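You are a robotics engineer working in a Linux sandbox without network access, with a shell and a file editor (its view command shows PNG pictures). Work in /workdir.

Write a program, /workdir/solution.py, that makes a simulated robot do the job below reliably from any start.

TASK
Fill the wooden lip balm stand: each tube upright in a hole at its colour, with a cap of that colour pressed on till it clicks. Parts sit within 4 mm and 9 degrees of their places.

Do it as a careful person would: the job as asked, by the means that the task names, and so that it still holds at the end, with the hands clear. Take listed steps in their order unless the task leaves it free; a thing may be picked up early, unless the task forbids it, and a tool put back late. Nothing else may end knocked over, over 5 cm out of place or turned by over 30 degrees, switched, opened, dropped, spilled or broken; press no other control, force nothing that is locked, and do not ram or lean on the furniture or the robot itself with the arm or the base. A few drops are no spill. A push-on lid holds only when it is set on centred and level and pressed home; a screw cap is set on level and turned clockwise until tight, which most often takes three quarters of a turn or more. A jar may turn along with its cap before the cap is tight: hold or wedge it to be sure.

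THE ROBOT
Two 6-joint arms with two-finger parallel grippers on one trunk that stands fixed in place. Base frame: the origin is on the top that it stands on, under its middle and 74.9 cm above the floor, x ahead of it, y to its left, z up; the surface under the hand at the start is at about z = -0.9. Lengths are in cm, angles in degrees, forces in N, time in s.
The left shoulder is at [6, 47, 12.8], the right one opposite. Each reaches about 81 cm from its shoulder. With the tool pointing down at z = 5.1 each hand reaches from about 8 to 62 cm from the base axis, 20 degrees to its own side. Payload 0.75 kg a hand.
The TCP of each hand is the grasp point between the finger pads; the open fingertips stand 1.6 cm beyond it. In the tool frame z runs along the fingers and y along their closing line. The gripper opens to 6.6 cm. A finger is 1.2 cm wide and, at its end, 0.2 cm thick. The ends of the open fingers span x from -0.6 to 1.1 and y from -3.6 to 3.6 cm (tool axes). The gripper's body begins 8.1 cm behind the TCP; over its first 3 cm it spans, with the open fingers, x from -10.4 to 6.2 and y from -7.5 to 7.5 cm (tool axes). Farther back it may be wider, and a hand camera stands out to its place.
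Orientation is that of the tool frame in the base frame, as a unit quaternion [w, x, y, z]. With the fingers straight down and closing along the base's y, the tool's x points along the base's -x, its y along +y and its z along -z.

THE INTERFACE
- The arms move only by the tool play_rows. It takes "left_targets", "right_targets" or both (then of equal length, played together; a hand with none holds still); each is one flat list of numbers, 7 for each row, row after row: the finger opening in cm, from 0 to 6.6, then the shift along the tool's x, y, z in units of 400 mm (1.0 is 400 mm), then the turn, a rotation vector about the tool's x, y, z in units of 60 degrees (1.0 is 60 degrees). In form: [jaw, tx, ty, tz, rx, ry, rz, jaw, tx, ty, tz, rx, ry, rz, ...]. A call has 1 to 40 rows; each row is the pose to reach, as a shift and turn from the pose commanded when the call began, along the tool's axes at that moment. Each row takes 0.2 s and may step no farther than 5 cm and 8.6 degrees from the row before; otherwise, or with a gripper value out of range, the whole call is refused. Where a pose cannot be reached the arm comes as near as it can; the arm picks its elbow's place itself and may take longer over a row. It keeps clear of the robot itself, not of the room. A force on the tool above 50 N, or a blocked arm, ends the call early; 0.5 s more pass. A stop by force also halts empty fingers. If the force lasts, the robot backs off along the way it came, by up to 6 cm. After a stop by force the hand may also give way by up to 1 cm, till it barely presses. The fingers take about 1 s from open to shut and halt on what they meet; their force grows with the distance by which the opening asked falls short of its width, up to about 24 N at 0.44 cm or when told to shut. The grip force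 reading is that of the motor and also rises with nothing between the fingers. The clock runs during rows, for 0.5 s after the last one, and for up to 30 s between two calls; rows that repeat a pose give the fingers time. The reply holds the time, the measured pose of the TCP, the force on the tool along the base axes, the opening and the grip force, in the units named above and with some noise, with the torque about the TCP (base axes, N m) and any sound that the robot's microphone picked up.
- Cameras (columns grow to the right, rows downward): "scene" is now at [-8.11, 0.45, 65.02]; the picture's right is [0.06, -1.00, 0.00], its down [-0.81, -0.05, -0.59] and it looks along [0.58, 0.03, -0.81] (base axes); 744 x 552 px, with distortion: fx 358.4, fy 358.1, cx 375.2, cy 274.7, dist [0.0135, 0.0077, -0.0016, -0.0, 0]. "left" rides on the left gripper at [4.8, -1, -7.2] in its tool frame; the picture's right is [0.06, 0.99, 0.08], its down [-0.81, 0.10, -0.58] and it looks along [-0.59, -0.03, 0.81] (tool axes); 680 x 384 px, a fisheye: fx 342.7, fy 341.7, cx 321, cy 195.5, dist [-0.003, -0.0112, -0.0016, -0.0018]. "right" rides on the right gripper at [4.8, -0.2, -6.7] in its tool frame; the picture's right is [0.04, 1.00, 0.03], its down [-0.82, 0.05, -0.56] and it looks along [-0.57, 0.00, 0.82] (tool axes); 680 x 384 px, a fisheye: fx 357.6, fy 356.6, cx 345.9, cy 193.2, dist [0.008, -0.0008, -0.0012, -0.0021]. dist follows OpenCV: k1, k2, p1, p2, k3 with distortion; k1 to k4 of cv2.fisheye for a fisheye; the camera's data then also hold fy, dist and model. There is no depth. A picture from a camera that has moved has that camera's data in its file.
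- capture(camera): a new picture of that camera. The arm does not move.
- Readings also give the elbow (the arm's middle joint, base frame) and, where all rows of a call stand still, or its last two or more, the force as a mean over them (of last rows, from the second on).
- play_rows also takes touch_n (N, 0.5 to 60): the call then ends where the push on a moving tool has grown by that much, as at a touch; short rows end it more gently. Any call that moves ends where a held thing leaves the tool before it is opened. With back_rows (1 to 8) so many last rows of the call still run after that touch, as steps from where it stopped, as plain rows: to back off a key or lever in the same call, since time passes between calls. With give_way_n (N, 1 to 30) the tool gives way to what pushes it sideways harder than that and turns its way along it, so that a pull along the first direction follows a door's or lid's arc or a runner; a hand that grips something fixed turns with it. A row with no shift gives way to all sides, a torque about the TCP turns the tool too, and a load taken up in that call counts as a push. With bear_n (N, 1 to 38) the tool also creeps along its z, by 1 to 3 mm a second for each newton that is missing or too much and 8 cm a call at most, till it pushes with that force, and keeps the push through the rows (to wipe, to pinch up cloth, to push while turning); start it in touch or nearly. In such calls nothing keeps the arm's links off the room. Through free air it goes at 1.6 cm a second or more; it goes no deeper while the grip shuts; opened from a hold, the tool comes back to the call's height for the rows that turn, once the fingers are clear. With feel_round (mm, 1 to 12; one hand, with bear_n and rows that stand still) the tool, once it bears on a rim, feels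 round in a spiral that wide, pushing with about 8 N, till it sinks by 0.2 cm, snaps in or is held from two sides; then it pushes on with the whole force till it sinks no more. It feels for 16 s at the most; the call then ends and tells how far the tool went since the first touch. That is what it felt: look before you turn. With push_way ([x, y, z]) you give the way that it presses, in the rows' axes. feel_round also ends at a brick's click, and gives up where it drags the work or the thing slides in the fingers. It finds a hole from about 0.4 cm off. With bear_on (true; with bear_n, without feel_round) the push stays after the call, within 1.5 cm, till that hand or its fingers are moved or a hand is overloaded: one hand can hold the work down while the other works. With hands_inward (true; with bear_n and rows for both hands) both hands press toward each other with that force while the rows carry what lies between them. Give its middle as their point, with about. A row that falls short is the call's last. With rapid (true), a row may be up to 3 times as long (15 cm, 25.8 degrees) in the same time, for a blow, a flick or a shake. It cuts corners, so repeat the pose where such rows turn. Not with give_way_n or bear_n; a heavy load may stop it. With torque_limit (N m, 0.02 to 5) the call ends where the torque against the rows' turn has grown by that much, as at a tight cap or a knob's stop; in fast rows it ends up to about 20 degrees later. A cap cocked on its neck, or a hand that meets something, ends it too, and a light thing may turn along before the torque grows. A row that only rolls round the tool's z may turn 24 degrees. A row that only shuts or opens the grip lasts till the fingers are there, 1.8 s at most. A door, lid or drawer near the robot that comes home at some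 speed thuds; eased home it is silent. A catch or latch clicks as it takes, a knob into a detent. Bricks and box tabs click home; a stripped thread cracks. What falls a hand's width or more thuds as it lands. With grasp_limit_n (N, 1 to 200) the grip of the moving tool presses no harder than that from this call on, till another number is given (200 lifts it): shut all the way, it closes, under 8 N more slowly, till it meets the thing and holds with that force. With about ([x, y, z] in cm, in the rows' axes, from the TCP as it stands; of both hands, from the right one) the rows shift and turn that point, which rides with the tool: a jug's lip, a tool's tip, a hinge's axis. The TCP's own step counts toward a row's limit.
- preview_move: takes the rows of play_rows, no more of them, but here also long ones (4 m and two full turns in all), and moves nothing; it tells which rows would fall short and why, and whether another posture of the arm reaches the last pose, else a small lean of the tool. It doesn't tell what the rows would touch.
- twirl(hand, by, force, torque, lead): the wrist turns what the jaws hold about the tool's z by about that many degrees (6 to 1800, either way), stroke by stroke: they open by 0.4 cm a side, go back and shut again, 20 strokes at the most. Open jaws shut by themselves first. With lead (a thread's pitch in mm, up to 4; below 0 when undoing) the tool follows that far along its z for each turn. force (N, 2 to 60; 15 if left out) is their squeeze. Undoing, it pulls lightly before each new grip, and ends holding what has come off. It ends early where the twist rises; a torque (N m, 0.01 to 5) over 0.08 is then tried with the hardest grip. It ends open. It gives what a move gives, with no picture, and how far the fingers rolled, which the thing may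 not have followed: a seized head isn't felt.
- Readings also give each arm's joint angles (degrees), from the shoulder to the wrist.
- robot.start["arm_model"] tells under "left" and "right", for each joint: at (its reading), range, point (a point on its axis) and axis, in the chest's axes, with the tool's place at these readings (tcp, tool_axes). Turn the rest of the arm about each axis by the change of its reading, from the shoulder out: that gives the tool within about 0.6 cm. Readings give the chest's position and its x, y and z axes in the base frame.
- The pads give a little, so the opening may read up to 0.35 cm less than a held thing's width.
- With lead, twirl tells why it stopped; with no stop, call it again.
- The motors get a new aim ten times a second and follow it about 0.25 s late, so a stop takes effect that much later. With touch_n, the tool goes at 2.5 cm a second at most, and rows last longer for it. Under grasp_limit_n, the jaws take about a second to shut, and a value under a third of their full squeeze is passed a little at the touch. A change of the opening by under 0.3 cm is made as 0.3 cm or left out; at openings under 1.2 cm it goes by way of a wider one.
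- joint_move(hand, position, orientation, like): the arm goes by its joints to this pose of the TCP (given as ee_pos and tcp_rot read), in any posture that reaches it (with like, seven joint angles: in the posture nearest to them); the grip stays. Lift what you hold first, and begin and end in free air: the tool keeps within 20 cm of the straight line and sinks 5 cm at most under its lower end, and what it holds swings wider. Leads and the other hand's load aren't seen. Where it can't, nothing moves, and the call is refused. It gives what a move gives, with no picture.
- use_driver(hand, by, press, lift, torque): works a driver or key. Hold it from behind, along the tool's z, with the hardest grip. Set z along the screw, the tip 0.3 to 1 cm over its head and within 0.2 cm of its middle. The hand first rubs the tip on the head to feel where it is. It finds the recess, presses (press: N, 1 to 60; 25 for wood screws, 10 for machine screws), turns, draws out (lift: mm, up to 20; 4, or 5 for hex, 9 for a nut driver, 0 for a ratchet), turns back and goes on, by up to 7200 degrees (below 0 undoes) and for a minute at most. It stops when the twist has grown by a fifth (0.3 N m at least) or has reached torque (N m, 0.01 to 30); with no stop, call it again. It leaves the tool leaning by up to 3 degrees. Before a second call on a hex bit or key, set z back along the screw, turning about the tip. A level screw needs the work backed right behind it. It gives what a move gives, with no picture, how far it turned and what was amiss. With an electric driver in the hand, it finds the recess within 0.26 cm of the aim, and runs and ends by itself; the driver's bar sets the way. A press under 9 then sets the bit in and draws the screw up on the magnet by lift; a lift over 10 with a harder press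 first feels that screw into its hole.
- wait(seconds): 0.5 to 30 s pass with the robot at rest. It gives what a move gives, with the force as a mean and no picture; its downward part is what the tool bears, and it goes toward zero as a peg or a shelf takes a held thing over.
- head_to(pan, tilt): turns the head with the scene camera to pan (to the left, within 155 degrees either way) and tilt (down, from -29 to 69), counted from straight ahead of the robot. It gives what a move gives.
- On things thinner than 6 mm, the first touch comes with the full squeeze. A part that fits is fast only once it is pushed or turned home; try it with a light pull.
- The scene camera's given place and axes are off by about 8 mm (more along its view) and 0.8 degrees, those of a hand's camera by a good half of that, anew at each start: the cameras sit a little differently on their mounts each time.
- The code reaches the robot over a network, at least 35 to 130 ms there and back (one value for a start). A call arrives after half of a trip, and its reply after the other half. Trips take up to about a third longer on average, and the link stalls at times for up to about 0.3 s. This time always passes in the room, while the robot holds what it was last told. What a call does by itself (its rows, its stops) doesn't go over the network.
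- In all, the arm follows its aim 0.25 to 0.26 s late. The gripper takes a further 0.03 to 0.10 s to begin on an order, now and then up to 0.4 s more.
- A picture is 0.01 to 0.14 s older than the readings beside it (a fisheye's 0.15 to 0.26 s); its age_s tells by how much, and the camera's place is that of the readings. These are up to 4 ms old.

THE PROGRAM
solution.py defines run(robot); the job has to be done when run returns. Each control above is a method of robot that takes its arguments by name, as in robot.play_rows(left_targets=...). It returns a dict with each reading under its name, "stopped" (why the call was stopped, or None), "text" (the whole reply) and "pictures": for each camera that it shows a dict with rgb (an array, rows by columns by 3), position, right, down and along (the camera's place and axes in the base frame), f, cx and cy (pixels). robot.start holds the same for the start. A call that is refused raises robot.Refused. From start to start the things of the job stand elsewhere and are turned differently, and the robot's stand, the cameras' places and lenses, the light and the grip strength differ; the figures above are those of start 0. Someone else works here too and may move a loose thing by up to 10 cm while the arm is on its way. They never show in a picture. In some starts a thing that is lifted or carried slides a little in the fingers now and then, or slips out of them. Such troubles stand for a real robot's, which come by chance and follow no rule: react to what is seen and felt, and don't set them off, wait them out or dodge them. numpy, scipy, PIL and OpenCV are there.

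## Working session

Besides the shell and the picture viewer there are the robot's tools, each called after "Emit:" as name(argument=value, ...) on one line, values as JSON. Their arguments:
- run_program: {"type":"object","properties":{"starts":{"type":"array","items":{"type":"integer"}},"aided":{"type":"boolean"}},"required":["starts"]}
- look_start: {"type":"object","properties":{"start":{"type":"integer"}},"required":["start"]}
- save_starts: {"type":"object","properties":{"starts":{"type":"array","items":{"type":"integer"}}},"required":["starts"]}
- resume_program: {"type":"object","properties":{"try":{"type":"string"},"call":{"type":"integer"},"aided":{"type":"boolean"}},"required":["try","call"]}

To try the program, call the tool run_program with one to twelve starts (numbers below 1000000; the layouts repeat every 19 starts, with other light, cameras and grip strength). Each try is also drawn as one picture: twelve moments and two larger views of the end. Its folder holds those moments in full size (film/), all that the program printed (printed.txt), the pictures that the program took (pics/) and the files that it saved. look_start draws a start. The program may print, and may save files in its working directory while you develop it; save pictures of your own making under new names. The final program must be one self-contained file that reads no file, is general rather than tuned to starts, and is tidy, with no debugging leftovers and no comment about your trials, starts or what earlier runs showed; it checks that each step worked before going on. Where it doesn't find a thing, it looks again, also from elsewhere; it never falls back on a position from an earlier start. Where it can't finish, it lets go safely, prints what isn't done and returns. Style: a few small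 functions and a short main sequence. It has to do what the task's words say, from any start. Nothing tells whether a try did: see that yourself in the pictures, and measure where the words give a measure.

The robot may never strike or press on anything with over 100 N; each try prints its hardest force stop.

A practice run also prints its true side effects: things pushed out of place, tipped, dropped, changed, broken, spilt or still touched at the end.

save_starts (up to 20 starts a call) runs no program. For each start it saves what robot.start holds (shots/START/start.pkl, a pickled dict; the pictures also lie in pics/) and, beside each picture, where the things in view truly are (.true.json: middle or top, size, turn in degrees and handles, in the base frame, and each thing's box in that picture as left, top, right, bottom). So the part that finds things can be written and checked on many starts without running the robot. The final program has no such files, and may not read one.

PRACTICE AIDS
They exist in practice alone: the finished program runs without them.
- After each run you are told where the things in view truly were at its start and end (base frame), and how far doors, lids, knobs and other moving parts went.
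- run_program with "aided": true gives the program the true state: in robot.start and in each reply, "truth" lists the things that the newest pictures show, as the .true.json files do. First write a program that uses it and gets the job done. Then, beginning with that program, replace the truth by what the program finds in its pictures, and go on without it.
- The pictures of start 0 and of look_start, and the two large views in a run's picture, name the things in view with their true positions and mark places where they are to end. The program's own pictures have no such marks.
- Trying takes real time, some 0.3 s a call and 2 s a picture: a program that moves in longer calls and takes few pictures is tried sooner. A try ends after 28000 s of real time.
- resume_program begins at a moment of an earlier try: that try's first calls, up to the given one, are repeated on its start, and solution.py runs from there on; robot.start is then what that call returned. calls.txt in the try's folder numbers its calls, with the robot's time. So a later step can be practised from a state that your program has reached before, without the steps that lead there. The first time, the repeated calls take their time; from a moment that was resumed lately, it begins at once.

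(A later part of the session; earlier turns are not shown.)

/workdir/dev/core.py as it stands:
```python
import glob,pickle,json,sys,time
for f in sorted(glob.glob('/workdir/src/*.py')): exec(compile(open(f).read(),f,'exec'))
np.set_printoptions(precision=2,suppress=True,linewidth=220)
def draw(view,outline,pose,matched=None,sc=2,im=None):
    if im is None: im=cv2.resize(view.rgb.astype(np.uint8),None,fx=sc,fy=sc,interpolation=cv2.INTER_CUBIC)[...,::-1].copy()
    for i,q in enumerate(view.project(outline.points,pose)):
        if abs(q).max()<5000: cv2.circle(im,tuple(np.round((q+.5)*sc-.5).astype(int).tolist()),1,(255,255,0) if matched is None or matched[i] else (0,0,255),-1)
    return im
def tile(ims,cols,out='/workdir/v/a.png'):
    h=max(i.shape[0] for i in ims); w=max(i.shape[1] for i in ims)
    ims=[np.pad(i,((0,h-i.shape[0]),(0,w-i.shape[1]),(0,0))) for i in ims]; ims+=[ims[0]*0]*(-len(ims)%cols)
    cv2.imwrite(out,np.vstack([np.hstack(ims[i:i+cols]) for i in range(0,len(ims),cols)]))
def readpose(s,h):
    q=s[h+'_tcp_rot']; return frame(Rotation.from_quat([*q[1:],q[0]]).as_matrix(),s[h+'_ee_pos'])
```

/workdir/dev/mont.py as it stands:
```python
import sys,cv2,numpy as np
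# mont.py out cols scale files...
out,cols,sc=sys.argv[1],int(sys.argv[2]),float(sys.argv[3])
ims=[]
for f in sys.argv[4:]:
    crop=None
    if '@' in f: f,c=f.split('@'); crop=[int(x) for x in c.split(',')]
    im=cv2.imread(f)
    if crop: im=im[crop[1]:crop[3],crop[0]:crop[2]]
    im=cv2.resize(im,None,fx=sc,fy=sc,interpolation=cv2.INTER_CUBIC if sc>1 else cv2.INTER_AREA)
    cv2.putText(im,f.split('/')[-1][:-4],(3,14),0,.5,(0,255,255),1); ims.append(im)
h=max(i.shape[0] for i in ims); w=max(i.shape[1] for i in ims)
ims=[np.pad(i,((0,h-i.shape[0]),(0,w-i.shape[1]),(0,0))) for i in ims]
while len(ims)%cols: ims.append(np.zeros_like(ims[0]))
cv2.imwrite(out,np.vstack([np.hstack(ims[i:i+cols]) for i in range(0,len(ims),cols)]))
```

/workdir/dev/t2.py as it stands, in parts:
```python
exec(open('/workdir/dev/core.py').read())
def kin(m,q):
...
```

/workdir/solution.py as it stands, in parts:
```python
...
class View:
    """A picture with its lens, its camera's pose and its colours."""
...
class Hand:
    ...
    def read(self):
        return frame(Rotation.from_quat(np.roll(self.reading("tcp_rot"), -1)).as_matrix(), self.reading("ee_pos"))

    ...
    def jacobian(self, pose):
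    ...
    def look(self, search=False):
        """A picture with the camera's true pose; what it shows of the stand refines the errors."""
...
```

Emit:
run_program(starts=[0], aided=true)

```text
start 0: the program ran to its end; ended at 206 s after 150 calls; force stops 0; side effects: none; picture: runs/006_start0/film.png
truly, at the start (base frame, cm): rose balm tube middle [28.1, 17.1, 3.5], turned 14.0 degrees; rose balm tube middle [32.7, 27.3, 3.5], turned 150.0 degrees; violet balm tube middle [27.5, 21.8, 3.5], turned 28.0 degrees; violet balm tube middle [26.9, 26.6, 3.5], turned 140.0 degrees; lime balm tube middle [33.8, 17.8, 3.5], turned 111.0 degrees; lime balm tube middle [33.2, 22.5, 3.5], turned -63.0 degrees; mango balm tube middle [26.3, 31.4, 3.5], turned -19.0 degrees; mango balm tube middle [32.1, 32.1, 3.5], turned 175.0 degrees; balm cap middle [42.5, -11.2, 0.9], turned 94.0 degrees; balm cap middle [27.8, -20.5, 0.9], turned -136.0 degrees; balm cap middle [39.8, -24.9, 0.9], turned 77.0 degrees; balm cap middle [39.2, -18.3, 0.9], turned -162.0 degrees; balm cap middle [37.9, -33.8, 0.9], turned 51.0 degrees; balm cap middle [41.0, -29.2, 0.9], turned 141.0 degrees; balm cap middle [34.4, -25.7, 0.9], turned -36.0 degrees; balm cap middle [26.0, -11.7, 0.9], turned -66.0 degrees
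truly, at the end (base frame, cm): rose balm tube middle [30.4, 6.4, 4.3], turned 13.0 degrees; rose balm tube middle [32.7, 27.3, 3.5], turned 150.0 degrees; violet balm tube middle [30.9, 1.8, 4.3], turned 25.0 degrees; violet balm tube middle [26.9, 26.6, 3.5], turned 140.0 degrees; lime balm tube middle [33.8, 17.8, 3.5], turned 111.0 degrees; lime balm tube middle [33.2, 22.6, 3.5], turned -63.0 degrees; mango balm tube middle [26.3, 31.4, 3.5], turned -19.0 degrees; mango balm tube middle [32.1, 32.1, 3.5], turned 175.0 degrees; balm cap middle [42.5, -11.1, 0.9], turned 94.0 degrees; balm cap middle [39.9, 13.5, 0.8], turned -172.0 degrees; balm cap middle [39.8, -24.9, 0.9], turned 77.0 degrees; balm cap middle [34.8, 7.1, 3.8], turned -72.0 degrees; balm cap middle [37.9, -33.8, 0.9], turned 51.0 degrees; balm cap middle [41.0, -29.2, 0.9], turned 141.0 degrees; balm cap middle [34.4, -25.7, 0.9], turned -36.0 degrees; balm cap middle [26.0, -11.7, 0.9], turned -66.0 degrees
im-read [-0.22 -0.96 -3.09 -3.62  1.77 -0.  ] F [-1.7 -0.8 16. ] jaw 1.59 24.0 
press tip [31.68  3.34  8.06] aim-read [-0.33 -1.18 -3.58 -4.24  2.07 -0.13] F [-2.5 -0.2 18.1] jaw 1.59 24.5 
press tip [31.76  3.48  7.87] aim-read [-0.39 -1.31 -3.99 -4.79  2.4  -0.08] F [-0.8  0.1 20.6] jaw 1.62 24.5 
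open tip [31.69  3.07  7.79] aim-read [-0.05  0.31  0.05  0.33  0.25  0.1 ] F [-0.7 -1.5  0.5] jaw 3.2 0.0 
[{'name': 'rose balm tube', 'centre': [30.4, 6.4, 4.3], 'size': [1.5, 1.5, 6.3], 'yaw': 13.0, 'tilt': 0, 'foot_top_z': [1.1, 7.5]}, {'name': 'rose balm tube', 'centre': [32.7, 27.3, 3.5], 'size': [1.5, 1.5, 6.3], 'yaw': 150.0, 'tilt': 0, 'foot_top_z': [0.4, 6.7]}, {'name': 'violet balm tube', 'centre': [30.9, 1.8, 4.3], 'size': [1.5, 1.5, 6.3], 'yaw': 25.0, 'tilt': 0, 'foot_top_z': [1.1, 7.5]}, {'name': 'violet balm tube', 'centre': [26.9, 26.6, 3.5], 'size': [1.5, 1.5, 6.3], 'yaw': 140.0, 'tilt': 0, 'foot_top_z': [0.4, 6.7]}, {'name': 'lime balm tube', 'centre': [33.8, 17.8, 3.5], 'size': [1.5, 1.5, 6.3], 'yaw': 111.0, 'tilt': 0, 'foot_top_z': [0.4, 6.7]}, {'name': 'lime balm tube', 'centre': [33.2, 22.6, 3.5], 'size': [1.5, 1.5, 6.3], 'yaw': -63.0, 'tilt': 0, 'foot_top_z': [0.4, 6.7]}, {'name': 'mango balm tube', 'centre': [26.3, 31.4, 3.5], 'size': [1.5, 1.5, 6.3], 'yaw': -19.0, 'tilt': 0, 'foot_top_z': [0.4, 6.7]}, {'name': 'mango balm tube', 'centre': [32.1, 32.1, 3.5], 'size': [1.5, 1.5, 6.3], 'yaw': 175.0, 'tilt': 0, 'foot_top_z': [0.4, 6.7]}, {'name': 'balm cap', 'centre': [42.5, -11.1, 0.9], 'size': [1.7, 1.7, 1.8], 'yaw': 94.0, 'tilt': 0, 'foot_top_z': [0.0, 1.8]}, {'name': 'balm cap', 'centre': [39.9, 13.5, 0.8], 'size': [1.7, 1.7, 1.8], 'yaw': -172.0, 'tilt': 90, 'foot_top_z': [-0.4, 2.0]}, {'name': 'balm cap', 'centre': [39.8, -24.9, 0.9], 'size': [1.7, 1.7, 1.8], 'yaw': 77.0, 'tilt': 0, 'foot_top_z': [0.0, 1.8]}, {'name': 'balm cap', 'centre': [34.8, 7.1, 3.8], 'size': [1.7, 1.7, 1.8], 'yaw': -72.0, 'tilt': 156, 'foot_top_z': [2.5, 5.1]}, {'name': 'balm cap', 'centre': [37.9, -33.8, 0.9], 'size': [1.7, 1.7, 1.8], 'yaw': 51.0, 'tilt': 0, 'foot_top_z':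 [0.0, 1.8]}, {'name': 'balm cap', 'centre': [41.0, -29.2, 0.9], 'size': [1.7, 1.7, 1.8], 'yaw': 141.0, 'tilt': 0, 'foot_top_z': [0.0, 1.8]}, {'name': 'balm cap', 'centre': [34.4, -25.7, 0.9], 'size': [1.7, 1.7, 1.8], 'yaw': -36.0, 'tilt': 0, 'foot_top_z': [0.0, 1.8]}, {'name': 'balm cap', 'centre': [26.0, -11.7, 0.9], 'size': [1.7, 1.7, 1.8], 'yaw': -66.0, 'tilt': 0, 'foot_top_z': [0.0, 1.8]}]
```

```bash
cd /workdir; cut -c1-220 runs/006_start0/printed.txt | head -52
```

```text
fingers 81
294 1.001390976043377 334 1.0081713884702668 350 1.0092454510768922 360 1.0095721443481258 [-0.43  0.44 -0.01  0.06 -0.18  0.28 -1.07  0.17 -0.18  2.21 -0.37  0.81 -0.4  -0.29 -0.01  1.01]
over tip [28.21 16.81  7.58] aim-read [ 0.04  0.33 -0.53  0.88  0.45  0.17] F [-0.4 -0.6  1.2] jaw 3.2 0.0 
down tip [28.35 16.9   3.93] aim-read [-0.03  0.29 -0.49  0.83  0.35  0.09] F [-0.3 -1.1  0.7] jaw 3.2 0.1 
grip tip [28.32 16.91  3.87] aim-read [-0.    0.28 -0.44  0.65  0.33  0.17] F [0.6 0.1 0.1] jaw 1.42 23.7 
up tip [27.8  17.25 10.76] aim-read [ 0.35 -0.13  0.66 -0.48 -0.5   0.68] F [-0.8  0.1 -2.1] jaw 1.42 24.2 
hover tip [30.57  6.4   7.33] aim-read [ 0.11  0.29 -0.53  0.24  0.69  0.2 ] F [-0.6 -0.3  0.2] jaw 1.42 23.9 
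[-0.04 -0.04  0.03 -0.09  0.17 -0.2 ]
ins tip [30.55  6.48  6.65] aim-read [ 0.13  0.22 -0.45  0.1   0.49  0.15] F [-0.6 -0.2  0.9] jaw 1.42 24.6 
ins tip [30.63  6.4   6.1 ] aim-read [ 0.07  0.3  -0.5   0.18  0.57  0.05] F [ 0.2 -0.5  0.8] jaw 1.42 24.0 
ins tip [30.63  6.42  5.52] aim-read [ 0.08  0.29 -0.53  0.18  0.57  0.05] F [-0.4 -0.2  0.6] jaw 1.42 24.0 
ins tip [30.61  6.41  4.99] aim-read [ 0.1   0.3  -0.59  0.28  0.48 -0.1 ] F [-1.1  0.   1.3] jaw 1.42 23.7 
ins tip [30.62  6.42  4.63] aim-read [ 0.1   0.29 -0.83  0.34  0.59  0.05] F [-1.5  2.3  5.4] jaw 1.42 23.8 
open tip [30.64  6.43  4.35] aim-read [ 0.08  0.29 -0.57  0.1   0.49  0.15] F [-0.5 -0.4  0.3] jaw 3.22 0.0 
over tip [27.62 21.47  7.57] aim-read [ 0.07  0.29 -0.42  0.76  0.33  0.54] F [ 0.2 -0.7  0. ] jaw 3.22 0.0 
down tip [27.82 21.44  4.02] aim-read [-0.03  0.4  -0.5   0.76  0.33  0.54] F [0.5 0.  0.8] jaw 3.22 0.0 
grip tip [27.84 21.58  3.91] aim-read [-0.05  0.27 -0.41  0.42  0.38  0.26] F [-0.2 -0.1  1.4] jaw 1.42 24.3 
up tip [27.17 21.83 10.99] aim-read [ 0.38 -0.13  0.53 -0.46 -0.53  0.52] F [ 0.1 -1.  -1. ] jaw 1.42 23.8 
hover tip [31.17  1.65  7.39] aim-read [ 0.09  0.31 -0.55  0.26  0.45  0.36] F [-0.2 -0.3  1.7] jaw 1.42 24.4 
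[-0.04  0.04  0.02 -0.2   0.01  0.03]
ins tip [31.18  1.77  6.81] aim-read [ 0.08  0.2  -0.57  0.12  0.27  0.39] F [-0.1 -0.3  1. ] jaw 1.42 24.2 
ins tip [31.24  1.69  6.17] aim-read [ 0.04  0.28 -0.53  0.26  0.45  0.36] F [-0.7  0.   1.3] jaw 1.42 24.5 
ins tip [31.25  1.65  5.57] aim-read [ 0.04  0.32 -0.53  0.28  0.29  0.4 ] F [-0.1  0.1  1.3] jaw 1.42 24.0 
ins tip [31.26  1.68  4.98] aim-read [ 0.04  0.3  -0.54  0.26  0.45  0.36] F [-0.8 -0.8  1. ] jaw 1.42 24.0 
ins tip [31.3   1.62  4.68] aim-read [ 0.01  0.36 -0.84  0.28  0.29  0.4 ] F [-1.9  2.   7.3] jaw 1.42 23.8 
open tip [31.33  1.75  4.38] aim-read [-0.01  0.23 -0.54  0.08  0.58  0.31] F [-0.6  0.   0.6] jaw 3.22 0.0 
fingers 84
290 1.0014456157942562 286 1.001817983315777 323 1.0044498290177815 310 1.0073900074511821 [-0.01 -0.11 -0.01  0.01 -0.14 -0.1  -0.48  0.05 -0.03  1.52 -0.04  0.08 -0.   -0.09  0.    1.01]
over tip [ 27.93 -20.14   2.85] aim-read [-0.   -0.42 -0.53 -1.04  0.56 -0.61] F [0.9 0.6 0.2] jaw 3.4 0.0 
down tip [ 27.93 -20.26   0.78] aim-read [ 0.03 -0.34 -0.47 -0.82  0.44 -0.62] F [-0.1 -0.9 -0.9] jaw 3.4 0.1 
grip tip [ 27.97 -20.28   0.79] aim-read [-0.   -0.34 -0.45 -0.84  0.36 -0.31] F [0.3 0.2 2. ] jaw 1.61 24.0 
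up tip [ 27.41 -20.69   9.71] aim-read [ 0.37  0.17  0.64  0.37 -0.55 -0.14] F [ 0.1  0.  -1. ] jaw 1.61 23.7 
[30.44  6.58  3.22] {'name': 'rose balm tube', 'centre': [30.5, 6.4, 4.3], 'size': [1.5, 1.5, 6.3], 'yaw': 14.0, 'tilt': 0, 'foot_top_z': [1.1, 7.5]}
hover tip [30.57  6.89  8.86] aim-read [ 0.12 -0.18 -0.25 -0.16  0.38 -0.4 ] F [-0.3  1.7  1.4] jaw 1.59 23.7 
[-0.02 -0.03  0.02  0.01  0.01 -0.13]
press tip [30.57  6.86  8.55] aim-read [ 0.13 -0.14 -0.54 -0.4   0.48 -0.3 ] F [0.5 1.2 0.8] jaw 1.59 24.2 
press tip [30.64  6.99  8.25] aim-read [ 0.07 -0.27 -0.83 -0.77  0.8  -0.33] F [-1.4  0.7  2.2] jaw 1.59 23.3 
press tip [30.73  7.24  8.29] aim-read [ 0.   -0.5  -1.46 -1.63  0.9  -0.16] F [-0.8 -0.4  6.5] jaw 1.59 23.9 
press tip [30.8   7.39  8.22] aim-read [-0.06 -0.64 -1.99 -2.26  1.17 -0.13] F [-0.5 -0.4 10.3] jaw 1.59 23.9 
press tip [30.86  7.54  8.2 ] aim-read [-0.11 -0.77 -2.56 -2.86  1.33 -0.03] F [-1.1 -0.7 11.8] jaw 1.59 23.9 
press tip [30.96  7.77  8.11] aim-read [-0.19 -0.99 -3.06 -3.64  1.62 -0.  ] F [-0.8  0.2 14. ] jaw 1.59 24.2 
press tip [31.03  7.92  8.01] aim-read [-0.25 -1.13 -3.55 -4.21  1.8   0.01] F [-1.6  0.3 16.7] jaw 1.59 24.1 
press tip [31.11  8.07  7.91] aim-read [-0.31 -1.27 -4.04 -4.72  2.02  0.15] F [-1.3  0.1 17.6] jaw 1.59 23.8 
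open tip [30.97  7.72  7.83] aim-read [ 0.02  0.25  0.01  0.2   0.15 -0.09] F [-1.7 -2.8 -0.5] jaw 3.19 0.1 
over tip [ 39.3  -18.03   2.83] aim-read [-0.   -0.41 -0.6  -0.72  0.36 -0.61] F [ 1.4 -0.1  0.7] jaw 3.49 0.0 
down tip [ 39.35 -18.07   0.78] aim-read [-0.02 -0.39 -0.56 -0.81  0.41 -0.35] F [0.9 1.1 1. ] jaw 3.49 0.0 
grip tip [ 39.38 -18.11   0.75] aim-read [-0.05 -0.35 -0.53 -0.81  0.38 -0.19] F [-0.3 -0.4  3.9] jaw 1.59 23.7 
up tip [ 38.73 -18.46   9.31] aim-read [ 0.46  0.07  0.92  0.46 -1.09 -0.6 ] F [-0.8  0.5 -1.8] jaw 1.59 24.0 
[31.01  2.02  3.22] {'name': 'violet balm tube', 'centre': [31.0, 1.8, 4.3], 'size': [1.5, 1.5, 6.3], 'yaw': 27.0, 'tilt': 0, 'foot_top_z': [1.1, 7.5]}
hover tip [31.    2.13  8.76] aim-read [ 0.25 -0.06 -0.12 -0.05  0.31 -0.25] F [-0.2  0.1  0.7] jaw 1.59 23.8 
[ 0.09  0.12  0.1   0.16 -0.15 -0.17]
press tip [31.1   2.17  8.62] aim-read [ 0.16 -0.09 -0.58 -0.36  0.39 -0.42] F [-0.6  0.3 -0.1] jaw 1.59 24.0 
```

```bash
cd /workdir/runs/006_start0/pics; ls *.png | tr '\n' ' '; L=($(ls *left.png)); R=($(ls *right.png)); python /workdir/dev/mont.py /workdir/v/a.png 6 1.25 $(for i in 12 13 14 15 17 18; do echo ${L[$i]}@270,0,480,300; done) $(for i in 5 6 7 8 10 11 14 15 16 18 19 20; do echo ${R[$i]}@260,0,470,300; done)
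```

```text
000_left.png 000_right.png 000_scene.png 003_left.png 004_left.png 007_left.png 009_left.png 011_left.png 016_left.png 020_left.png 022_left.png 025_left.png 032_left.png 037_left.png 038_scene.png 045_left.png 048_left.png 053_left.png 057_left.png 059_left.png 062_left.png 067_left.png 069_left.png 070_scene.png 077_left.png 081_left.png 085_right.png 086_right.png 088_right.png 090_right.png 093_right.png 099_right.png 101_right.png 104_right.png 106_right.png 107_scene.png 114_right.png 120_right.png 130_right.png 135_right.png 140_right.png 142_right.png 144_right.png 147_right.png 148_scene.png 155_right.png 160_right.png 170_right.png 175_right.png 176_scene.png 
```

View /workdir/v/a.png

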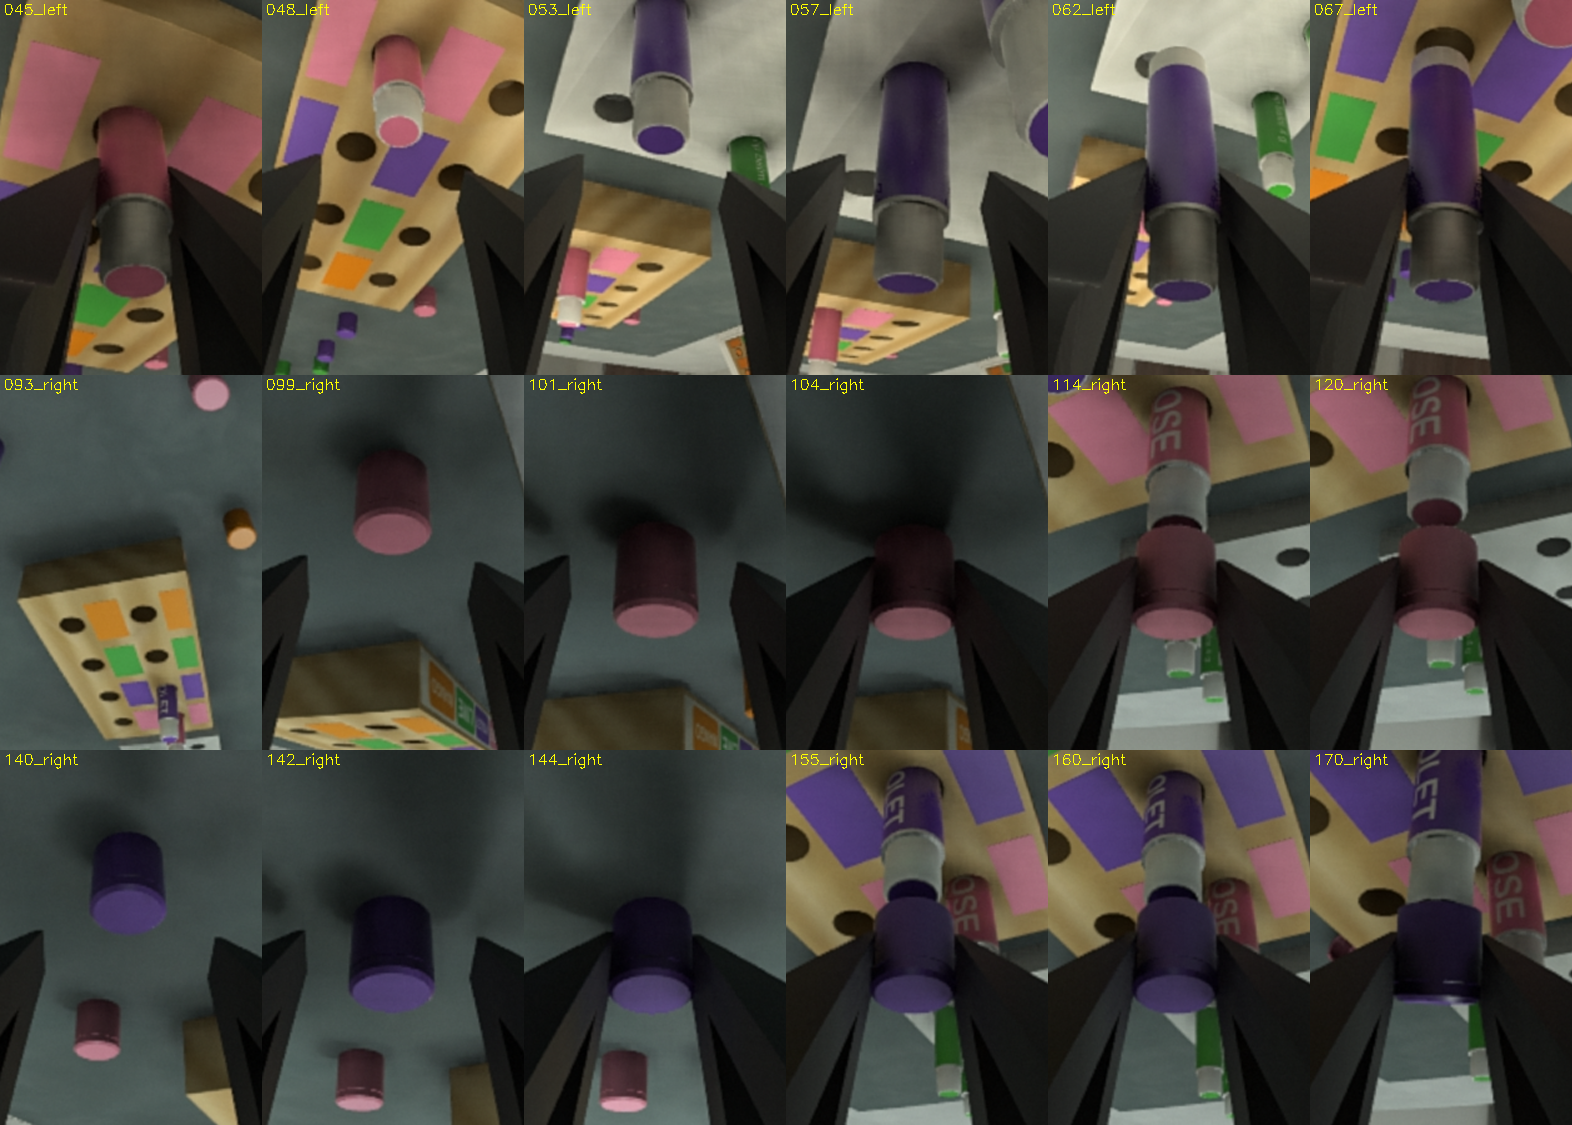

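```bash
cd /workdir; cat >> dev/core.py <<'EOF'
class Replay:
    class Refused(Exception): pass
    def __init__(s,run): s.log=pickle.load(open(f'/workdir/runs/{run}/log.pkl','rb')); s.start=s.log[0][2]; s.i=0
    def __getattr__(s,n):
        def f(**kw):
            s.i+=1; assert s.log[s.i][0]==n,(s.i,n,s.log[s.i][0]); return s.log[s.i][2]
        return f
    def save(s): pass
def replay(run,quiet=True):
    """run the try's own program on its log; gives the views it looked at"""
    g={}; exec(open(f'/workdir/runs/{run}/solution.py').read(),g); g['Rec']=lambda r:r; V=[]; r=Replay(run); look=g['Hand'].look
    if quiet: g['print']=lambda *a,**k:None
    def l(self,*a,**k):
        v=look(self,*a,**k); w=View(r.log[r.i][2]['pictures'][self.side],self.white); w.pose,w.tool,w.side,w.i,w.hand,w.size=v.pose,v.tool,self.side,r.i,self,self.stand.size; V.append(w); return v
    g['Hand'].look=l; g['run'](r); return V,r
EOF
cat > dev/k2.py <<'EOF'
exec(open('/workdir/dev/core.py').read())
V,r=replay('006_start0'); h=V[-1].hand
J=h.jacobian(V[-2].tool); Jm=J.copy(); Jm[:3]*=180/np.pi/100
for d,F in (([0.13,-0.14,-0.54,-0.4,0.48,-0.3],[.5,1.2,.8]),([0,-0.5,-1.46,-1.63,0.9,-0.16],[-.8,-.4,6.5]),([-0.11,-0.77,-2.56,-2.86,1.33,-0.03],[-1.1,-.7,11.8]),([-0.31,-1.27,-4.04,-4.72,2.02,0.15],[-1.3,.1,17.6]),([-0.39,-1.31,-3.99,-4.79,2.4,-0.08],[-.8,.1,20.6])):
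    print(np.linalg.solve(J,d),-Jm.T@np.r_[F,0,0,0])
ims=[]
for k,c in ((13,(340,20,400,140)),(12,(325,20,385,140)),(16,(345,20,405,140)),(16,(345,130,415,250)),(27,(325,50,405,170)),(36,(320,50,400,170)),(32,(325,30,405,150))):
    im=V[k].rgb[c[1]:c[3],c[0]:c[2]]; ims.append(cv2.resize((255*(im/255)**.6).astype(np.uint8)[...,::-1],None,fx=5,fy=5,interpolation=cv2.INTER_CUBIC))
tile(ims,4); print([(k,v.i,v.side[0]) for k,v in enumerate(V)])
EOF
python dev/k2.py
```

```text
[-0.25  0.5   0.08  0.28  0.   -0.05] [-0.06  0.49  0.67 -0.03  0.3   0.  ]
[-0.27  1.01  0.67  0.08  0.2  -0.13] [-0.3   3.62  2.26 -0.14  0.5   0.  ]
[-0.26  1.8   1.15 -0.11  0.21 -0.19] [-0.37  6.58  4.15 -0.22  0.95  0.  ]
[-0.27  2.7   1.98 -0.37  0.45 -0.28] [-0.68  9.85  6.52 -0.36  1.61  0.  ]
[-0.27  2.63  1.92 -0.19  0.81 -0.05] [-0.43 11.55  7.73 -0.35  1.95  0.  ]
[(0, 4, 'l'), (1, 6, 'l'), (2, 8, 'l'), (3, 10, 'l'), (4, 14, 'l'), (5, 17, 'l'), (6, 19, 'l'), (7, 21, 'l'), (8, 27, 'l'), (9, 31, 'l'), (10, 38, 'l'), (11, 41, 'l'), (12, 45, 'l'), (13, 48, 'l'), (14, 50, 'l'), (15, 52, 'l'), (16, 56, 'l'), (17, 58, 'l'), (18, 65, 'l'), (19, 68, 'l'), (20, 72, 'r'), (21, 74, 'r'), (22, 76, 'r'), (23, 78, 'r'), (24, 83, 'r'), (25, 85, 'r'), (26, 87, 'r'), (27, 89, 'r'), (28, 96, 'r'), (29, 101, 'r'), (30, 110, 'r'), (31, 114, 'r'), (32, 118, 'r'), (33, 120, 'r'), (34, 122, 'r'), (35, 124, 'r'), (36, 131, 'r'), (37, 136, 'r'), (38, 145, 'r'), (39, 149, 'r')]
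```

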